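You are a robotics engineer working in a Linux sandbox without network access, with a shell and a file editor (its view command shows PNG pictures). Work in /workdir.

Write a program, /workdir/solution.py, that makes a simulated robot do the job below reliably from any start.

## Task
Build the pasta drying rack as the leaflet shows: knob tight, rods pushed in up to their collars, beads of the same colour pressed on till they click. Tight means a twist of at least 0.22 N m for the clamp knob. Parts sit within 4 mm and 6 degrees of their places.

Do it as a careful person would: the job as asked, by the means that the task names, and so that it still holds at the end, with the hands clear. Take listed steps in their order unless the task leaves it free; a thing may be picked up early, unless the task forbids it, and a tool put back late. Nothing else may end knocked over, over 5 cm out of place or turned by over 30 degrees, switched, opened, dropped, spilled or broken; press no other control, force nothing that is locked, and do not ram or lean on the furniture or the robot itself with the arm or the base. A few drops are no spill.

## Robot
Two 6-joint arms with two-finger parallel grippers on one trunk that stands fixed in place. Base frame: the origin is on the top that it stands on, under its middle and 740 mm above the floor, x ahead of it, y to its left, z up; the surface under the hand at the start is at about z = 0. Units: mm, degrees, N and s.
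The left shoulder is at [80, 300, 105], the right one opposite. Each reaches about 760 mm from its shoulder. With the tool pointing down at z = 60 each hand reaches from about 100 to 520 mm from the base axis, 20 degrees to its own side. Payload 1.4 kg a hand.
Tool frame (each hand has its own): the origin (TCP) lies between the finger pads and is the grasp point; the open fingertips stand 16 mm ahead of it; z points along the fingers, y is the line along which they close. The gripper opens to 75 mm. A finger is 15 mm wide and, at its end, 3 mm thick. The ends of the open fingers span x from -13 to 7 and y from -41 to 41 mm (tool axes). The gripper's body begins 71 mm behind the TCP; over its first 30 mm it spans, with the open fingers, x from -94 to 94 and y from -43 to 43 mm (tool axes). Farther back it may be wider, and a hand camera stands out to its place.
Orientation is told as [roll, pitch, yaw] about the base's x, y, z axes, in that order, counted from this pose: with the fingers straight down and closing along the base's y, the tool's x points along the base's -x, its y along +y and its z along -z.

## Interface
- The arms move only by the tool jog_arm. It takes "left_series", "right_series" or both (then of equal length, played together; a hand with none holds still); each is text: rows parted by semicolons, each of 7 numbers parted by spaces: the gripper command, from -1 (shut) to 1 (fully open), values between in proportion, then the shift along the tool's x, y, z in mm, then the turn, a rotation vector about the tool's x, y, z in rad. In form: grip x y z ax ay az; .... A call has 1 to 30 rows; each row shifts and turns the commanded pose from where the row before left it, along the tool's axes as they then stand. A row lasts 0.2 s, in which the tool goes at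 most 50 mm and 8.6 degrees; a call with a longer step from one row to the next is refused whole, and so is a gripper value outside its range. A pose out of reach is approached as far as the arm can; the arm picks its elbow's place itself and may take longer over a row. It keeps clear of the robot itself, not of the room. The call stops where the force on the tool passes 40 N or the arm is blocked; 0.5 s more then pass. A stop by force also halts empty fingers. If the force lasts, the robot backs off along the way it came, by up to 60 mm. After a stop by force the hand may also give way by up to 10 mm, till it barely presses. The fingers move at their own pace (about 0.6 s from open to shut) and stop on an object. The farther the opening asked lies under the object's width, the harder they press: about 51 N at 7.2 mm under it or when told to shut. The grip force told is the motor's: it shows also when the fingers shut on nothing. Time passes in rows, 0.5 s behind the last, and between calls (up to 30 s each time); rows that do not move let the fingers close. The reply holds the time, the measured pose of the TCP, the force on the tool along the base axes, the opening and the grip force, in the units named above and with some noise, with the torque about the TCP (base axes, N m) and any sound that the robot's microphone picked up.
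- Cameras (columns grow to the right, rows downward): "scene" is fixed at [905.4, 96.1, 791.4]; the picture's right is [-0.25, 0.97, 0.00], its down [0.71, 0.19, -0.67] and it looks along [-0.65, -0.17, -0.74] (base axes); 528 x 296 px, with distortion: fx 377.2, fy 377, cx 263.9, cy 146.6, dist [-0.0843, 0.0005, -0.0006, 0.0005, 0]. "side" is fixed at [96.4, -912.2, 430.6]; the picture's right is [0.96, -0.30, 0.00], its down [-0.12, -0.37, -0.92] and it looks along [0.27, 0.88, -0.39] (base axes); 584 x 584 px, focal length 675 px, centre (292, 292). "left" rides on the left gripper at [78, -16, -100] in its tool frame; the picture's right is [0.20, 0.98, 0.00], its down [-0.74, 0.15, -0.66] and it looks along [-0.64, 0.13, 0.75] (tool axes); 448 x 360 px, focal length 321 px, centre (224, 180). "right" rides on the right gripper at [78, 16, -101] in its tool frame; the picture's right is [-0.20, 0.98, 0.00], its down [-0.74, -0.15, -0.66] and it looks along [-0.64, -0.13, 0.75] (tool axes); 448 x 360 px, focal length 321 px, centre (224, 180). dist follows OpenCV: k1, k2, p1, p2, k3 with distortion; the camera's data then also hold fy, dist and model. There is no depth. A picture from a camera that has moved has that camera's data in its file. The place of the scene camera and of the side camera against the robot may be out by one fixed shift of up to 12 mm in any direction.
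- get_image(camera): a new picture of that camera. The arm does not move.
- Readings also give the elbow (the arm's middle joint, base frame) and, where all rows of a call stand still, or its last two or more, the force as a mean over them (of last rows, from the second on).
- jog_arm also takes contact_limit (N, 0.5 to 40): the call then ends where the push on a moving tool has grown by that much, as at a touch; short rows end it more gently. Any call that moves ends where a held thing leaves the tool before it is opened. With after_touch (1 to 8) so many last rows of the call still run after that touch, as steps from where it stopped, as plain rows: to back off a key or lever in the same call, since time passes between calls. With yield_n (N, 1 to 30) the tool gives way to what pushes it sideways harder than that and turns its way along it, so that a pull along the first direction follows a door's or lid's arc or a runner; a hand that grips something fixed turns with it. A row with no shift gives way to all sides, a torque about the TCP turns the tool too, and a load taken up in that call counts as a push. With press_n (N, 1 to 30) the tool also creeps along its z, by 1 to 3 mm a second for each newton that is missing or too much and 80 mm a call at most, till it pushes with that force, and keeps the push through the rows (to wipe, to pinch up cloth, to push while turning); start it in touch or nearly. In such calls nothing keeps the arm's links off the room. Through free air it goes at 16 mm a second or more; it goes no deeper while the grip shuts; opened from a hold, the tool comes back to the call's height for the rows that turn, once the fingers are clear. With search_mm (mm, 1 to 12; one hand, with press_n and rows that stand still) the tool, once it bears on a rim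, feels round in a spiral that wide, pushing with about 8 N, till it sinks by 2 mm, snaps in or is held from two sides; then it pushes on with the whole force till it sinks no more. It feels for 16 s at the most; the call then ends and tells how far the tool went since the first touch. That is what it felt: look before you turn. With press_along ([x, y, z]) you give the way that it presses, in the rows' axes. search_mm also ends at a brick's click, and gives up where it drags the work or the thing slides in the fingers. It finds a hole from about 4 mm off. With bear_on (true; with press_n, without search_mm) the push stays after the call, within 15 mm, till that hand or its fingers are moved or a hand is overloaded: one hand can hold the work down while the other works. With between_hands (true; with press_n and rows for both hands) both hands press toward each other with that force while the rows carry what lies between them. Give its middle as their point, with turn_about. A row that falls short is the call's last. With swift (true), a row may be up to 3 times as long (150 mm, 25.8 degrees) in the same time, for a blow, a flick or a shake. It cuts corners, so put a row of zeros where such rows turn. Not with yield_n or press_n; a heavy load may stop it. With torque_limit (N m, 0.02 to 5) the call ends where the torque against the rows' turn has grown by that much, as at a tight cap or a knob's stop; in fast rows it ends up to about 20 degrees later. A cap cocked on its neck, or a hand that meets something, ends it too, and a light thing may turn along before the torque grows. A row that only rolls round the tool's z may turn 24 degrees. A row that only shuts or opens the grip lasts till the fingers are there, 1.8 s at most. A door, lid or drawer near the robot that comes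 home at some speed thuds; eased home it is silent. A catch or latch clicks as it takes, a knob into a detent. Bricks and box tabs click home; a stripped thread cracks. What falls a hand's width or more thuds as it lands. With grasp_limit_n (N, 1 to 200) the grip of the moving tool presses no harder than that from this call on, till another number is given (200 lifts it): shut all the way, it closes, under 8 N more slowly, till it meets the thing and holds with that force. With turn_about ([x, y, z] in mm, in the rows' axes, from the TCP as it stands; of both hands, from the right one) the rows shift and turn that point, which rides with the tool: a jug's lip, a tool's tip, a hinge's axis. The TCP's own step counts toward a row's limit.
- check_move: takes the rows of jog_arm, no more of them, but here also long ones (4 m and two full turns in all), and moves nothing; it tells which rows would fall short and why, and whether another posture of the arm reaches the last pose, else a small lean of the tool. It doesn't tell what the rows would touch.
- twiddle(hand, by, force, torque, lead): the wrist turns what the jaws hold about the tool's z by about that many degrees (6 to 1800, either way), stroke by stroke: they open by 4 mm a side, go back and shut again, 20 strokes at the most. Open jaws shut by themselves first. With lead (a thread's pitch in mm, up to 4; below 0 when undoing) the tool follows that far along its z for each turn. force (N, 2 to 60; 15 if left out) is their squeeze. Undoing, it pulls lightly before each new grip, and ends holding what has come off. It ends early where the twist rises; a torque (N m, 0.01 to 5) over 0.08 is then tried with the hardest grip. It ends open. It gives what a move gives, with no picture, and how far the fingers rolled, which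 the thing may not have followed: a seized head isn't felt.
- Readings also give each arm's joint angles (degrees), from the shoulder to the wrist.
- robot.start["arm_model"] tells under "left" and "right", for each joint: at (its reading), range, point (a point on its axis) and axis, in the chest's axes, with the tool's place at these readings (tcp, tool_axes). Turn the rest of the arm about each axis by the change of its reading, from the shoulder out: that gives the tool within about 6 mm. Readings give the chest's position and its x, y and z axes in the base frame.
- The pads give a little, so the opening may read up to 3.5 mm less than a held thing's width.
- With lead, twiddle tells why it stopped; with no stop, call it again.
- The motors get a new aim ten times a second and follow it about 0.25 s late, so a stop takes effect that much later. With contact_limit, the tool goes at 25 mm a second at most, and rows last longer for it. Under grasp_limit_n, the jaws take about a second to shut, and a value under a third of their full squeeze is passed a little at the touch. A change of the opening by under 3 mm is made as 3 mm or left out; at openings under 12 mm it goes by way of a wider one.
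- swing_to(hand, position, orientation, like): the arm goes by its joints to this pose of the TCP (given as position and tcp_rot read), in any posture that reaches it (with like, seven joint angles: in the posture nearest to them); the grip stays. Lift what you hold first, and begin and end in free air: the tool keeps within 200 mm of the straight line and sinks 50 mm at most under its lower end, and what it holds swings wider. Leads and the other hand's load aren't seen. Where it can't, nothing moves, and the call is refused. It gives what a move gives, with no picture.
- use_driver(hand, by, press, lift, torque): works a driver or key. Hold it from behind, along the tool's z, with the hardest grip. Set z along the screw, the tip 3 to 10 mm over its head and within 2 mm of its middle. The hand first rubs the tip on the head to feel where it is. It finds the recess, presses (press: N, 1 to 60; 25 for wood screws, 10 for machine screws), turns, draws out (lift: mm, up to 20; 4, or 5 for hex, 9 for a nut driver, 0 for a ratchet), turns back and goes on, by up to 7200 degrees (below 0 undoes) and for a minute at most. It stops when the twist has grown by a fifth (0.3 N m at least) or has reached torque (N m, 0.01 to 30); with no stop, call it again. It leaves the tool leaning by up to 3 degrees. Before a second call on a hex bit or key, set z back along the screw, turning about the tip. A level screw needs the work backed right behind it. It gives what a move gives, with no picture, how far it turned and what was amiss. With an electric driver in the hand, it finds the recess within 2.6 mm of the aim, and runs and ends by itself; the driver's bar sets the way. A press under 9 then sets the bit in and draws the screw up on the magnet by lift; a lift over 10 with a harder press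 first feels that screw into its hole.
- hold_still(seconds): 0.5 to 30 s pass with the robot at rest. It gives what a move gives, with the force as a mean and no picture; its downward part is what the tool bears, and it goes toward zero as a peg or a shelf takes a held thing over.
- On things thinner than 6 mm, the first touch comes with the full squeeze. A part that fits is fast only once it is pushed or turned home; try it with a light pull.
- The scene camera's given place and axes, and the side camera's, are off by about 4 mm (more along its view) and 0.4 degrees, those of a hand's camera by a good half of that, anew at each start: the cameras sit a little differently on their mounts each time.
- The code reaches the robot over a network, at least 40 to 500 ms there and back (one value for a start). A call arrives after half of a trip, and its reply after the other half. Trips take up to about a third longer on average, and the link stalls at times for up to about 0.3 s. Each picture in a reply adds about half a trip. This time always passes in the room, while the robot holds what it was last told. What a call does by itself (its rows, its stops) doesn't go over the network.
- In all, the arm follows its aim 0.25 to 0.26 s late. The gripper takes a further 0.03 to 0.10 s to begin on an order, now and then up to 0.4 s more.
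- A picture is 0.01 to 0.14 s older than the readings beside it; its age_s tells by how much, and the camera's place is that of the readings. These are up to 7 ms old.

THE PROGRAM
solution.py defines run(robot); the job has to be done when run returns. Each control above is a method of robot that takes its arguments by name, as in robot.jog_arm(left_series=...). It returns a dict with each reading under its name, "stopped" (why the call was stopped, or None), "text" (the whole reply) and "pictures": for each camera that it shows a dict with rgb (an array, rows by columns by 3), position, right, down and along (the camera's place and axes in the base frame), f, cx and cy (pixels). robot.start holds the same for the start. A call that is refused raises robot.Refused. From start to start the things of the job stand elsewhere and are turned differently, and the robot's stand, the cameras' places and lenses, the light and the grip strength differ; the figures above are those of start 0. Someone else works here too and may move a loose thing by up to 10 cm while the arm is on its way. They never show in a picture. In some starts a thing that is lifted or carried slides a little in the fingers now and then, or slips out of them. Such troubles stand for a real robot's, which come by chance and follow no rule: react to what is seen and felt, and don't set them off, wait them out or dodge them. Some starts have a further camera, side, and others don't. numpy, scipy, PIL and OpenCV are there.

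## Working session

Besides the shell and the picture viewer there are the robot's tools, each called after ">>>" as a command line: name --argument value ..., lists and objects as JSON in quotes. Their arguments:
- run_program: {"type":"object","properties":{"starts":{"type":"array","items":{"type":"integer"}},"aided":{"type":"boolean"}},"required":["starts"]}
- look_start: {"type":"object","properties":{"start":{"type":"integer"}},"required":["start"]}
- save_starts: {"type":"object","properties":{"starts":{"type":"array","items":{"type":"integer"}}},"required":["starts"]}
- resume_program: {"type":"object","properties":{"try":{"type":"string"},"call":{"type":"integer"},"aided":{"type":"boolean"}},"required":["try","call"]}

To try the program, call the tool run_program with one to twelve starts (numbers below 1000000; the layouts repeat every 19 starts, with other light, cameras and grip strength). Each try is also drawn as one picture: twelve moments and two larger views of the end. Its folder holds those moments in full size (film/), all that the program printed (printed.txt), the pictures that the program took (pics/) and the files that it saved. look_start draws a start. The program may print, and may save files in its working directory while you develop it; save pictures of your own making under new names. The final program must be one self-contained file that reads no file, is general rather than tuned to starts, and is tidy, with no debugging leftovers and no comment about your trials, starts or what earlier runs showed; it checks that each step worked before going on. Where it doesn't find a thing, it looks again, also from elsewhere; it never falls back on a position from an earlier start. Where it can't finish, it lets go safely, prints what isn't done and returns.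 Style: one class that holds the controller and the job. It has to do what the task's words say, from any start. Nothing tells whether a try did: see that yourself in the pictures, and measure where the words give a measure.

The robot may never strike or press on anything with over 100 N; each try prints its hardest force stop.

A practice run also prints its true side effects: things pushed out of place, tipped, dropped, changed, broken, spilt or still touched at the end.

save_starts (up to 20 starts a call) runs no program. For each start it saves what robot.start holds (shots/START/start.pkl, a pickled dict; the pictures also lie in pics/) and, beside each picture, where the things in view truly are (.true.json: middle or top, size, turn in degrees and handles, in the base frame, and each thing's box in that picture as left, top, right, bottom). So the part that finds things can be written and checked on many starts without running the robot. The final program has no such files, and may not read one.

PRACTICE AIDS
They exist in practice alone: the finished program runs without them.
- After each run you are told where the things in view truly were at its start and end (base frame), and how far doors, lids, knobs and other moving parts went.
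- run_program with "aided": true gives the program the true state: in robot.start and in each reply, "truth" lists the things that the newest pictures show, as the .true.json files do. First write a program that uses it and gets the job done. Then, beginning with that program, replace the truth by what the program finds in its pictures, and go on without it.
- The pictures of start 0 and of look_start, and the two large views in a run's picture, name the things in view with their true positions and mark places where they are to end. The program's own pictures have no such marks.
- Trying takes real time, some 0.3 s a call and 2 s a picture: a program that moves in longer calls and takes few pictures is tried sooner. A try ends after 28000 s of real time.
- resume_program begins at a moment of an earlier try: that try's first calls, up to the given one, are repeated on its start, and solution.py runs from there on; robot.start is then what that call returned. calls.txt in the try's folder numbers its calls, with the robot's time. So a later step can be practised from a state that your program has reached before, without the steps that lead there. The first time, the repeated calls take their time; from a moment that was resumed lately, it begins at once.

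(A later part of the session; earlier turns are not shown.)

```bash
cd /workdir && wc -l src/*.py && cat src/a_geom.py src/c_parts.py src/d_arm.py
```

```text
  323 src/a_geom.py
  179 src/b_vision.py
  192 src/c_parts.py
  119 src/d_arm.py
  277 src/e_see.py
  227 src/f_move.py
   93 src/g_find.py
  170 src/h_hands.py
  133 src/i_fit.py
  260 src/j_job.py
    4 src/z_run.py
 1977 total
"""Builds the pasta drying rack: post, beam, disc, knob, four rods and four beads."""
from functools import lru_cache
from itertools import groupby, product
from types import SimpleNamespace

import cv2
import numpy as np
from scipy.linalg import block_diag
from scipy.sparse.csgraph import dijkstra
from scipy.spatial import ConvexHull
from scipy.spatial.transform import Rotation

X, Y, Z = np.eye(3)
TOOL_DOWN = np.diag([-1.0, 1.0, -1.0])
PAINTS = ("any", "tray", "wood", "brown", "dark", "paper", "red", "yellow", "green", "blue")


def need(condition, complaint):
    """Ends the present attempt at a step unless the condition holds."""
    if not condition:
        raise RuntimeError(complaint)


# ---------------------------------------------------------------- poses (4 x 4, mm)

def unit(v):
    v = np.asarray(v, float)
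    return v / np.maximum(np.linalg.norm(v, axis=-1, keepdims=True), 1e-12)


def rot(vector):
    """Rotation matrix of a rotation vector in radians."""
    return cv2.Rodrigues(np.asarray(vector, float))[0]


def spin(axis, degrees):
    return rot(unit(axis) * np.radians(degrees))


def rotvec(R):
    if R.trace() < -0.9:
        return Rotation.from_matrix(R).as_rotvec()
    skew = np.array([R[2, 1] - R[1, 2], R[0, 2] - R[2, 0], R[1, 0] - R[0, 1]])
    return unit(skew) * np.arctan2(np.sqrt(skew @ skew), R.trace() - 1)


def angle(a, b):
    return np.degrees(np.arccos(np.clip(unit(a) @ unit(b), -1, 1)))


def wrap(degrees, period=360.0):
    return (degrees + period / 2) % period - period / 2


def align(a, b):
    """The least rotation that takes direction a to direction b."""
    return spin(np.cross(a, b), angle(a, b))


def pose(p=(0, 0, 0), R=None):
    T = np.eye(4)
    T[:3, 3] = p
    if R is not None:
        T[:3, :3] = R
    return T


def flat(x, y, z, yaw):
    return pose((x, y, z), spin(Z, yaw))


def yaw_of(T):
    return np.degrees(np.arctan2(T[1, 0], T[0, 0]))


def inv(T):
    return pose(-T[:3, :3].T @ T[:3, 3], T[:3, :3].T)


def apply(T, points):
    return np.asarray(points, float) @ T[:3, :3].T + T[:3, 3]


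def nudge(T, step):
    """T shifted and turned along its own axes."""
    return T @ pose(step[:3], rot(step[3:]))


def offset(A, B):
    """The step for which nudge(A, step) is B."""
    D = inv(A) @ B
    return np.r_[D[:3, 3], rotvec(D[:3, :3])]


def adjoint(T):
    """Turns a small step along T's own axes into the same motion told in the base frame."""
    A = block_diag(T[:3, :3], T[:3, :3])
    A[:3, 3:] = np.cross(T[:3, 3], T[:3, :3].T).T
    return A


def doubt(shift, turn):
    """Covariance of a step from its standard deviations in mm and in degrees."""
    return np.diag(np.r_[np.ones(3) * shift, np.radians(np.ones(3) * turn)] ** 2)


def surprise(step, spread):
    return step @ np.linalg.solve(spread, step)


def size_of(step):
    """A step's length in mm and its turn in degrees."""
    return np.array([np.linalg.norm(step[:3]), np.degrees(np.linalg.norm(step[3:]))])


def shifted(T, v):
    return pose(v) @ T


def turned(T, R, pivot):
    """T turned by R about a point of the base frame."""
    return pose(pivot - R @ pivot, R) @ T


def blend(A, B, share):
    step = rotvec(A[:3, :3].T @ B[:3, :3]) * share
    return pose(A[:3, 3] + share * (B[:3, 3] - A[:3, 3]), A[:3, :3] @ rot(step))


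def heading(yaw, lean, roll=0.0):
    """Tool axes with the fingers leaning from straight down toward the compass direction yaw."""
    return spin(Z, yaw) @ spin(Y, -lean) @ spin(X, roll) @ TOOL_DOWN


# ---------------------------------------------------------------- shapes

def new_shape(paint="any"):
    """Convex solids (as planes) with a cloud of their surface points, sharp edges and round surfaces."""
    return SimpleNamespace(solids=[], cloud=np.zeros((0, 3)), centre=np.zeros(3), radius=0.0,
                           paint=PAINTS.index(paint), edges=np.zeros((0, 17)), rounds=np.zeros((0, 10)))


def add_solid(shape, corners, spacing=5.0):
    hull = ConvexHull(corners)
    shape.solids.append(np.unique(hull.equations.round(4), axis=0))
    points = [hull.points[hull.vertices]]
    for face, corner in product(range(len(hull.simplices)), range(3)):
        if hull.equations[face, :3] @ hull.equations[hull.neighbors[face, corner], :3] < 0.9999:
            a, b = hull.points[np.delete(hull.simplices[face], corner)]
            points.append(np.linspace(a, b, int(np.linalg.norm(b - a) / spacing) + 2))
    points = np.vstack(points)
    shape.cloud = np.vstack([shape.cloud, points[np.unique(points // (0.7 * spacing), axis=0, return_index=True)[1]]])
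    shape.low, shape.high = shape.cloud.min(0), shape.cloud.max(0)
    shape.centre, shape.radius = (shape.low + shape.high) / 2, np.linalg.norm(shape.high - shape.low) / 2


def add_edge_points(shape, paint, *columns, soft=False):
    """Columns: point, tangent, the normals of the two faces, the side on which the paint lies.

    A soft edge shows only where it is the silhouette."""
    rows = np.hstack(np.broadcast_arrays(*columns))
    shape.edges = np.vstack([shape.edges, np.c_[rows, np.tile((PAINTS.index(paint), soft), (len(rows), 1))]])


def add_edge(shape, paint, a, b, face_a, face_b, inward):
    a, b = np.asarray(a, float), np.asarray(b, float)
    length = np.linalg.norm(b - a)
    end = min(1.5 / length, 0.2)
    points = a + np.linspace(end, 1 - end, int(np.clip(length / 2, 3, 36)))[:, None] * (b - a)
    add_edge_points(shape, paint, points, unit(b - a), face_a, face_b, inward)


def add_outline(shape, paint, corners, normal, inside=True):
    """A mark or a hole on a flat face; the paint lies inside or outside of it."""
    corners = np.asarray(corners, float)
    for a, b in zip(corners, np.roll(corners, -1, axis=0)):
        across = unit(np.cross(normal, b - a))
        across *= np.sign(across @ (corners.mean(0) - a)) * (1 if inside else -1)
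        add_edge(shape, paint, a, b, normal, normal, across)


def add_box(shape, paint, low, high, bottom=True):
    ends = np.array([low, high], float)
    add_solid(shape, grid(*ends.T))
    for k in range(3):
        i, j = (k + 1) % 3, (k + 2) % 3
        for si, sj in ((0, 0), (0, 1), (1, 0), (1, 1)):
            a, b = ends.copy()
            a[i] = b[i] = ends[si, i]
            a[j] = b[j] = ends[sj, j]
            faces = np.eye(3)[i] * (2 * si - 1), np.eye(3)[j] * (2 * sj - 1)
            if bottom or max(a[2], b[2]) > ends[0, 2]:
                add_edge(shape, paint, a, b, *faces, -faces[0] - faces[1])


def ring(axis, count):
    u = unit(np.cross(axis, X if abs(axis[0]) < 0.9 else Y))
    turn = np.linspace(0, 2 * np.pi, count, endpoint=False)[:, None]
    return np.cos(turn) * u + np.sin(turn) * np.cross(axis, u)


def add_circle(shape, paint, centre, axis, radius, inside=True):
    """A round mark or hole on a flat face whose normal is the axis."""
    out = ring(axis, int(np.clip(4 * radius, 14, 48)))
    add_edge_points(shape, paint, centre + radius * out, np.cross(axis, out), axis, axis, -out if inside else out)


def add_lathe(shape, paint, axis, profile, rims=(), soft=()):
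    """A convex turned body from (place on the axis, radius) pairs; rims lists its sharp corners, soft its round ones."""
    profile = np.asarray(profile, float)
    add_solid(shape, np.vstack([z * axis + r * ring(axis, 12) for z, r in profile]))
    steps = np.diff(profile, axis=0)
    normals = np.vstack([(0, -1), unit(np.c_[steps[:, 0], -steps[:, 1]]), (0, 1)])
    for start, step, normal in zip(profile, steps, normals[1:]):
        count = int(np.clip(np.hypot(*step) / 1.5, 1, 40))
        for z, r in start + (np.arange(count)[:, None] + 0.5) / count * step:
            shape.rounds = np.vstack([shape.rounds, np.r_[z * axis, axis, r, normal, PAINTS.index(paint)]])
    for i in (*rims, *soft):
        z, r = profile[i]
        out = ring(axis, int(np.clip(4 * r, 14, 60)))
        faces = [nr * out + nz * axis for nr, nz in normals[i:i + 2]]
        add_edge_points(shape, paint, z * axis + r * out, np.cross(axis, out), *faces, -faces[0] - faces[1],
                        soft=i in soft)


def grid(xs, ys, zs):
    return np.stack(np.meshgrid(xs, ys, zs, indexing="ij"), -1).reshape(-1, 3).astype(float)


def rectangle(half_x, half_y, z):
    return grid([-half_x, half_x], [-half_y, half_y], z)[[0, 1, 3, 2]]


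def visible_edges(shape, eye):
    """Points on the edges that face the eye, the directions out of their paint, and the paints."""
    E = shape.edges
    sight = unit(eye - E[:, :3])
    across = np.cross(E[:, 3:6], sight)
    across *= -np.sign((across * E[:, 12:15]).sum(1, keepdims=True) + 1e-9)
    marks = (E[:, 6:9] == E[:, 9:12]).all(1)
    facing = np.array([(sight * E[:, 6:9]).sum(1), (sight * E[:, 9:12]).sum(1)])
    keep = np.where(E[:, 16], facing.prod(0) < 0, facing.max(0) > np.where(marks, 0.3, 0.1))
    keep &= np.linalg.norm(across, axis=1) > 0.15
    rows = [np.c_[E[keep, :3], unit(across[keep]), E[keep, 15]]]
    S = shape.rounds
    sight, axis = eye - S[:, :3], S[:, 3:6]
    height = (sight * axis).sum(1)
    side = sight - height[:, None] * axis
    cosine = (S[:, 6] - S[:, 8] * height / S[:, 7]) / np.maximum(np.linalg.norm(side, axis=1), 1e-6)
    keep = np.abs(cosine) < 0.97
    S, axis, side, cosine = S[keep], axis[keep], unit(side[keep]), cosine[keep, None]
    for sign in (1, -1):
        out = cosine * side + sign * np.sqrt(1 - cosine ** 2) * np.cross(axis, side)
        rows.append(np.c_[S[:, :3] + S[:, 6:7] * out, S[:, 7:8] * out + S[:, 8:9] * axis, S[:, 9]])
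    rows = np.vstack(rows)
    return rows[:, :3], rows[:, 3:6], rows[:, 6].astype(int)


def hidden(eye, points, blockers):
    """Which points lie behind one of the blockers, given as (shape, pose, margin)."""
    result = np.zeros(len(points), bool)
    for shape, T, margin in blockers:
        start, rays = apply(inv(T), eye), (points - eye) @ T[:3, :3]
        share = np.clip(rays @ (shape.centre - start) / (rays * rays).sum(1), 0, 1)[:, None]
        if not (np.linalg.norm(start + share * rays - shape.centre, axis=1) < shape.radius + 2).any():
            continue
        for planes in shape.solids:
            height = planes[:, :3] @ start + planes[:, 3] - margin
            slope = rays @ planes[:, :3].T
            slope[np.abs(slope) < 1e-9] = 1e-9
            cross = -height / slope
            enter = np.maximum(np.where(slope < 0, cross, 0).max(1), 0)
            leave = np.minimum(np.where(slope > 0, cross, 1).min(1), 1)
            result |= enter < leave
    return result


def gap_between(first, second, limit):
    """About how far two bodies, given as (shape, pose), are apart, as far as that is under the limit."""
    centres = [apply(T, shape.centre) for shape, T in (first, second)]
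    if np.linalg.norm(centres[0] - centres[1]) > first[0].radius + second[0].radius + limit:
        return limit
    for (shape, T), (other, U) in ((first, second), (second, first)):
        points = apply(inv(T) @ U, other.cloud)
        points = points[((points > shape.low - max(limit, 0)) & (points < shape.high + max(limit, 0))).all(1)]
        if len(points):
            limit = min(limit, *((points @ planes[:, :3].T + planes[:, 3]).max(1).min() for planes in shape.solids))
    return limit


# ---------------------------------------------------------------- pictures

def project(view, points):
    local = apply(inv(view.T), points)
    depth = np.maximum(local[..., 2:], 1e-3)
    return local[..., :2] / depth * view.f + view.centre


def in_frame(view, pixels, border=2):
    height, width = view.rgb.shape[:2]
    return ((pixels >= border) & (pixels <= (width - 1 - border, height - 1 - border))).all(-1)


def ray(view, pixel):
    pixel = np.asarray(pixel, float)
    local = np.concatenate([(pixel - view.centre) / view.f, np.ones(pixel.shape[:-1] + (1,))], axis=-1)
    return unit(local @ view.T[:3, :3].T)


def on_level(view, pixel, z):
    """Where the sight line of a pixel meets the level z."""
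    sight = ray(view, pixel)
    return view.T[:3, 3] + sight * (z - view.T[2, 3]) / np.minimum(sight[..., 2:], -1e-3)


def sample(image, pixels):
    """Interpolated values of an image at an array of pixel places."""
    places = np.clip(pixels, -9, 9999).astype(np.float32).reshape(-1, 1, 2)
    parts = [cv2.remap(image, places[i:i + 30000], None, cv2.INTER_LINEAR, borderMode=cv2.BORDER_REPLICATE)
             for i in range(0, len(places), 30000)]
    values = np.concatenate(parts) if parts else np.zeros(0, np.float32)
    return values.reshape(pixels.shape[:-1] + image.shape[2:])



# ---------------------------------------------------------------- the parts (sizes in mm)

HOLES = {"red": -88.0, "yellow": -42.0, "green": 42.0, "blue": 88.0}
BASE_TOP, TRAY_TOP, HOLDER_TOP = 30.0, 16.0, 8.0
POST_FOOT, POST_SHOULDER, POST_NECK, POST_TOP = 22.0, 130.3, 155.0, 181.0
BEAM_HALF = np.array([108.0, 15.0, 13.0])
DISC_TOP, KNOB_TOP = 12.0, 30.0
ROD_TIP, COLLAR_FACE = 120.0, -15.0


def base_shape():
    shape = new_shape("wood")
    add_box(shape, "wood", (-95, -75, 3), (95, 75, BASE_TOP))
    add_outline(shape, "wood", rectangle(14.2, 9.2, BASE_TOP), Z, inside=False)
    return shape


def tray_shape():
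    shape = new_shape("tray")
    add_box(shape, "tray", (-120, -120, 0), (120, 120, TRAY_TOP))
    return shape


def holder_shape():
    shape = new_shape("tray")
    add_box(shape, "tray", (-100, -140, 0), (100, 140, HOLDER_TOP))
    for y in (-75, 75):
        add_box(shape, "tray", (-95, y - 4.8, HOLDER_TOP), (95, y + 4.8, 24), bottom=False)
    return shape


def leaflet_shape():
    """The leaning sheet and its stand; the origin is the middle of the sheet's foot."""
    shape = new_shape("paper")
    sheet = np.array([(0, -210, 2), (0, 210, 2), (111, 210, 265), (111, -210, 265)], float)
    add_solid(shape, np.vstack([sheet, grid(193, [-210, 210], 0)]), 10)
    add_outline(shape, "paper", sheet, unit((-265, 0, 111)))
    return shape


def post_shape():
    shape = new_shape("brown")
    add_box(shape, "brown", (-13.4, -9, 0), (13.4, 9, POST_FOOT))
    add_box(shape, "brown", (-17.3, -12.7, POST_FOOT), (17.3, 12.7, POST_SHOULDER))
    add_box(shape, "brown", (-12.5, -7.9, POST_SHOULDER), (12.5, 7.9, POST_NECK), bottom=False)
    add_lathe(shape, "any", Z, [(POST_NECK, 3.6), (POST_TOP - 0.7, 3.6), (POST_TOP, 3)], [2])
    return shape


def beam_shape():
    """x runs from the red hole to the blue one; the rings are on the -y side."""
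    shape = new_shape("wood")
    side, top = BEAM_HALF[1:]
    add_box(shape, "wood", -BEAM_HALF, BEAM_HALF)
    add_outline(shape, "wood", rectangle(13.2, 8.2, top), Z, inside=False)
    for colour, x in HOLES.items():
        add_outline(shape, colour, [(x - 11, -12, top), (x + 11, -12, top), (x, 12, top)], Z)
        add_circle(shape, colour, np.array([x, -side, 0]), -Y, 11)
        add_circle(shape, "any", np.array([x, -side, 0]), -Y, 5.2)
        add_circle(shape, "wood", np.array([x, side, 0]), Y, 5.2, inside=False)
    return shape


def disc_shape():
    shape = new_shape("brown")
    add_lathe(shape, "brown", Z, [(0, 18.2), (DISC_TOP, 18.2)], [0, 1])
    add_circle(shape, "brown", DISC_TOP * Z, Z, 4.3, inside=False)
    return shape


def knob_shape():
    shape = new_shape("dark")
    add_lathe(shape, "dark", Z, [(0, 9.7), (16, 9.7)], [0])
    add_lathe(shape, "dark", Z, [(16, 14.9), (17.5, 16.2), (KNOB_TOP - 2, 16.2), (KNOB_TOP, 14.2)], soft=range(4))
    return shape


def rod_shape(colour):
    """y runs from the head to the tip."""
    shape = new_shape("wood")
    add_lathe(shape, "wood", Y, [(107.6, 3.7), (ROD_TIP - 1, 3.7), (ROD_TIP, 2.9)], [2])
    add_lathe(shape, "wood", Y, [(COLLAR_FACE, 5), (107.6, 5)], [1])
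    add_lathe(shape, "wood", Y, [(-97.7, 5), (-23, 5)])
    add_lathe(shape, colour, Y, [(-23, 9), (COLLAR_FACE, 9)], [0, 1])
    add_lathe(shape, colour, Y, [(-118.7, 6.3), (-113.1, 10.65), (-103.5, 10.65), (-97.7, 6)], soft=range(4))
    return shape


def bead_shape(colour):
    """The bore opens toward -y."""
    shape = new_shape(colour)
    add_lathe(shape, colour, Y, [(-10.8, 7.7), (-6.7, 10.7), (6.3, 10.7), (10.5, 7.4)], [0], [1, 2, 3])
    add_circle(shape, colour, -10.8 * Y, -Y, 4.5, inside=False)
    return shape


@lru_cache(maxsize=None)
def hand_shape(gap, camera=True):
    """The gripper in its tool frame."""
    shape = new_shape()
    levels = [(16, -5, 6.4, 2.6), (13, -10, 6.5, 3), (-13, -28, 7.4, 6.8), (-30, -40, 8, 13.2), (-48, -76, 9, 20),
              (-49, -94, 11, 22), (-62, -94, 11, 22)]
    for side in (1, -1):
        for part in (levels[:3], levels[2:4], levels[3:5], levels[5:]):
            add_solid(shape, np.vstack([grid([x0, x1], [side * gap / 2, side * (gap / 2 + thick)], z)
                                        for z, x0, x1, thick in part]))
    add_solid(shape, grid([-90, 8], [-45, 45], [-85, -56]), 8)
    add_solid(shape, np.vstack([(-44, 0, z) + 33 * ring(Z, 8) for z in (-85, -190)]), 10)
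    if camera:
        add_solid(shape, grid([62, 96], [-33, 33], [-118, -84]), 8)
        add_solid(shape, np.vstack([grid(62, [-22, 22], [-118, -100]), grid(-14, [-10, 10], [-150, -130])]), 10)
    return shape


def finger_outline():
    """The open fingers as their own camera sees them."""
    shape = new_shape()
    for side in (1, -1):
        points = np.array([(6.3, 40.1, 15.1), (7.3, 44.3, -13.1), (8.3, 54.5, -40), (-10.5, 37.9, 12),
                           (-39.8, 37.9, -30), (6.3, 37.9, 15.1)]) * (1, side, 1)
        for a, b, inward in ((0, 1, -side * Y), (1, 2, -side * Y), (3, 4, side * Y), (5, 0, -Z)):
            add_edge(shape, "any", points[a], points[b], X, X, inward)
    return shape


def tube_shape(a, b, radius):
    shape = new_shape()
    ball = np.vstack([ring(Z, 8), np.eye(3), -np.eye(3), unit(grid(*[[-1, 1]] * 3))]) * radius
    add_solid(shape, np.vstack([a + ball, b + ball]), 15)
    return shape


POINT = tube_shape(np.zeros(3), np.zeros(3), 1)
PLAY = doubt(0.4, (0.2, 0.2, 1))


def grips(point, yaws, leans):
    return [pose(point, heading(yaw, lean)) for yaw in yaws for lean in leans]


def new_kind(hands, widths, opening, axes, sames, grasps, holds=(), play=PLAY):
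    """How a kind of part is handled.

    widths: its size between the jaws along each of its axes; opening: how much wider the jaws open for it;
    axes: those that the jaws square; sames: the turns about the first axis that leave it looking the same;
    grasps: the tool's poses on it for fitting it, best first; holds: further ones, for laying it down anew."""
    return SimpleNamespace(hands=hands, widths=np.array(widths), opening=opening, axes=axes, grasps=grasps,
                           holds=[*holds, *grasps], play=play, sames=[pose(R=spin(axes[0], turn)) for turn in sames])


def kind_of(name):
    return KINDS[name.split()[-1]]


def width_in(name, grasp):
    return np.linalg.norm(kind_of(name).widths * grasp[:3, 1])


def new_seat(parent, place, way, tip, depth, over, probes):
    """Where a part sits on its parent and the way by which it goes there.

    Its tip meets the parent a depth before the seat; it is clear of it farther off than over.
    It goes in by stages: the probes tell how deep each one ends."""
    return SimpleNamespace(parent=parent, local=pose(place), way=way, tip=np.array(tip), depth=depth, over=over,
                           probes=probes)


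APPROACH, LIFT, HOVER = 50.0, 30.0, 14.0
KNOB_TRAVEL, KNOB_PITCH = 7.0, 1.25
KINDS = {
    "post": new_kind(("left", "right"), (34.6, 25.5, 0), 28, (Z, X), (0, 180),
                     grips((0, 0, 116), (0, 90), (25, 32, 40, 18)), play=doubt((0.4, 0.4, 0.2), (0.1, 0.1, 1))),
    "beam": new_kind(("left", "right"), (0, 30, 26), 26, (X, Z), (0,), grips((0, 0, 7), [0], (32, 38, 43, 25)),
                     grips((0, 0, 7), (0, 180), (0, 15))),
    "disc": new_kind(("left", "right"), (37, 37, 12), 19, (Z,), range(0, 360, 15), grips((-8, 0, 18.8), [0], (30, 38))),
    "knob": new_kind(("left", "right"), (32, 32, 30), 22, (Z,), range(0, 360, 15), grips((-4, 0, 25), [0], (35, 42, 28))),
    "rod": new_kind(("right",), (10, 0, 10), 20, (Y,), range(0, 360, 10), grips((0, -48, 1), [90], (30, 20, 10, 40, 0)),
                    play=doubt((0.3, 1.5, 0.3), 1)),
    "bead": new_kind(("left",), (20.5, 21, 20.5), 20, (Y,), range(0, 360, 10), grips((0, 6, 9), [-90], (30, 20, 10, 40))),
}
COLOURS = ("blue", "green", "yellow", "red")
SEATS = {
    "post": new_seat("base", (0, 0, 8), -Z, (0, 0, 0), 22, 22, (8, 22)),
    "beam": new_seat("post", (0, 0, 143), -Z, (0, 0, -13), 25, 51, (8, 25)),
    "disc": new_seat("post", (0, 0, 156), -Z, (0, 0, 0), 25, 25, (8, 25)),
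    "knob": new_seat("post", (0, 0, 168), -Z, (0, 0, 0), 13, 13, (8,)),
    **{colour + " rod": new_seat("beam", (HOLES[colour], 0, 0), Y, (0, ROD_TIP, 0), 135, 135, (12, 26, 48, 75, 105, 135))
       for colour in COLOURS},
    **{colour + " bead": new_seat(colour + " rod", (0, 119, 0), -Y, (0, -11, 0), 12, 25, (10,)) for colour in COLOURS},
}


# ---------------------------------------------------------------- the arms

HANDS = ("left", "right")
OTHER = {"left": "right", "right": "left"}
FULL_GAP = 75.0
SELF_GUARD = 26.0
STIFFNESS = np.radians([80, 80, 80, 10, 10, 10])  # N m for each degree by which a joint trails its command
FRICTION = 0.2  # degrees by which a moving joint trails its command
LINK_MASSES = (1.4, 1.0, 0.45, 0.4, 0.7)
# Joint errors in degrees, by rows: fixed offset, sag for each N m, backlash, and what is new after each move.
JOINT_ERRORS = np.array([[0, -0.2, 0, 0, 0, 0], [0, 0.05, 0.12, 0.1, 0.1, 0],
                         [-0.12, -0.03, -0.02, -0.02, -0.03, -0.02], [0, 0, 0, 0, 0, 0]])
JOINT_DOUBTS = np.array([[0.8, 0.6, 1.3, 3, 3, 2.5], [0.01, 0.08, 0.15, 0.25, 0.4, 0.01], [0.05] * 6,
                         [0.05, 0.05, 0.06, 0.1, 0.1, 0.1]])


def new_arm(model, chest):
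    joints = [i for i, (low, high) in enumerate(model["range"]) if high > low]
    points = np.array(model["point"])[joints] + chest
    tool = pose(np.add(model["tcp"], chest), Rotation.from_matrix(np.array(model["tool_axes"]).T).as_matrix())
    foot = points[0] * (1, 1, 0)
    return SimpleNamespace(
        joints=joints, zero=np.array(model["at"])[joints], limits=np.array(model["range"])[joints].T, points=points,
        axes=unit(np.array(model["axis"])[joints]), tool=tool, foot=foot,
        links=[tube_shape(foot + 20 * Z, foot + 90 * Z, 48), tube_shape(points[1], points[2], 36),
               tube_shape(points[2], points[3], 40), tube_shape(points[3], points[4], 42)],
        errors=JOINT_ERRORS.copy(), shift=np.zeros(3), play=np.zeros(6), q=np.array(model["at"])[joints],
        slack=np.zeros(6), sag=np.zeros(6), push=np.zeros(6), grip=1.0, held=None, width=0.0)


def chain(arm, q):
    """The tool's pose, a point and the axis of each joint, and how each link has moved from the model."""
    T, links = np.eye(4), []
    for point, turn in zip(arm.points, arm.axes * np.radians(q - arm.zero)[:, None]):
        R = rot(turn)
        T = T @ pose(point - R @ point, R)
        links.append(T)
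    links = np.array(links)
    points = np.einsum("kij,kj->ki", links[:, :3, :3], arm.points) + links[:, :3, 3]
    return T @ arm.tool, points, np.einsum("kij,kj->ki", links[:, :3, :3], arm.axes), links


def error_factors(arm, q):
    """What the rows of the joint errors are multiplied by in this posture."""
    T, points, axes, _ = chain(arm, q)
    centres = np.vstack([(points[1:3] + points[2:4]) / 2, points[4:], points[5] + 50 * T[:3, 2]])
    weights = np.triu(np.ones((6, 5)), -1) * LINK_MASSES * 9.81e-3
    levers = weights @ centres - weights.sum(1, keepdims=True) * points
    return np.array([np.ones(6), (np.cross(levers, -Z) * axes).sum(1), arm.play, np.ones(6)])


def joint_errors(arm, q):
    return (arm.errors * error_factors(arm, q)).sum(0)


def bearing(arm, point):
    """The compass direction of a point as seen from the arm's foot."""
    return np.degrees(np.arctan2(point[1] - arm.foot[1], point[0] - arm.foot[0]))


def heading_of(T):
    return yaw_of(T @ pose(R=TOOL_DOWN))


def strain(arm, T):
    """A quick rating of a tool pose: low with level jaws and fingers that point down and away from the arm's foot."""
    if T[2, 2] > 0.3 or abs(T[2, 1]) > 0.8:
        return np.inf
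    return 12 * abs(T[2, 1]) + abs(wrap(heading_of(T) - bearing(arm, T[:3, 3]))) / 30


def solve_joints(arm, T, q=None):
    """The joint angles that put the model's tool at T, found from q on; None where there are none."""
    if q is None:
        turn = bearing(arm, apply(T, apply(inv(arm.tool), arm.points[5])))
        roll = wrap(heading_of(T) - turn)
        q = np.array([turn * arm.axes[0, 2], 10, 90, 55, 90, np.clip(roll, -110, 110) * arm.axes[5, 2]])
    for _ in range(30):
        now, points, axes, _ = chain(arm, q)
        miss = np.r_[T[:3, 3] - now[:3, 3], 200 * rotvec(T[:3, :3] @ now[:3, :3].T)]
        if miss @ miss < 1e-3:
            return q
        slopes = np.c_[np.cross(axes, now[:3, 3] - points), 200 * axes]
        step = np.degrees(np.linalg.solve(slopes @ slopes.T + 25 * np.eye(6), slopes @ miss))
        q = q + step * min(1, 25 / np.abs(step).max())
    return None


def joint_room(arm, q):
    """How many degrees the nearest joint is from its stop."""
    return -np.inf if q is None else min((q - arm.limits[0]).min(), (arm.limits[1] - q).min())


def flex(arm, q, force, twist=(0, 0, 0), point=(0, 0, 0)):
    """By how many degrees the command must lead the joints for the tool to exert a force (N) and a twist (N m)."""
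    T, points, axes, _ = chain(arm, q)
    return ((np.cross(apply(T, point) - points, force) / 1000 + twist) * axes).sum(1) / STIFFNESS


def tool_reading(reply, hand):
    turn = Rotation.from_euler("xyz", reply[hand + "_tcp_rot"], degrees=True).as_matrix()
    return pose(reply[hand + "_position"], turn @ TOOL_DOWN)


def paced(poses, pace):
    """Poses along the given ones, at most pace mm apart (a degree counts as 6 mm), starting and ending gently."""
    steps = [offset(a, b) for a, b in zip(poses, poses[1:])]
    marks = np.r_[0, np.cumsum([max(*size_of(step) * (1, 6), 1e-6) for step in steps])]
    count = 1
    while True:
        lengths = np.minimum(np.minimum(np.arange(count) + 1, count - np.arange(count)) / 3, 1)
        if lengths.sum() * pace >= marks[-1]:
            break
        count += 1
    places = np.interp(np.cumsum(lengths) / lengths.sum() * marks[-1], marks, np.arange(len(poses)))
    starts = np.minimum(places.astype(int), len(steps) - 1)
    return [blend(poses[i], poses[i + 1], place - i) for i, place in zip(starts, places)]
```

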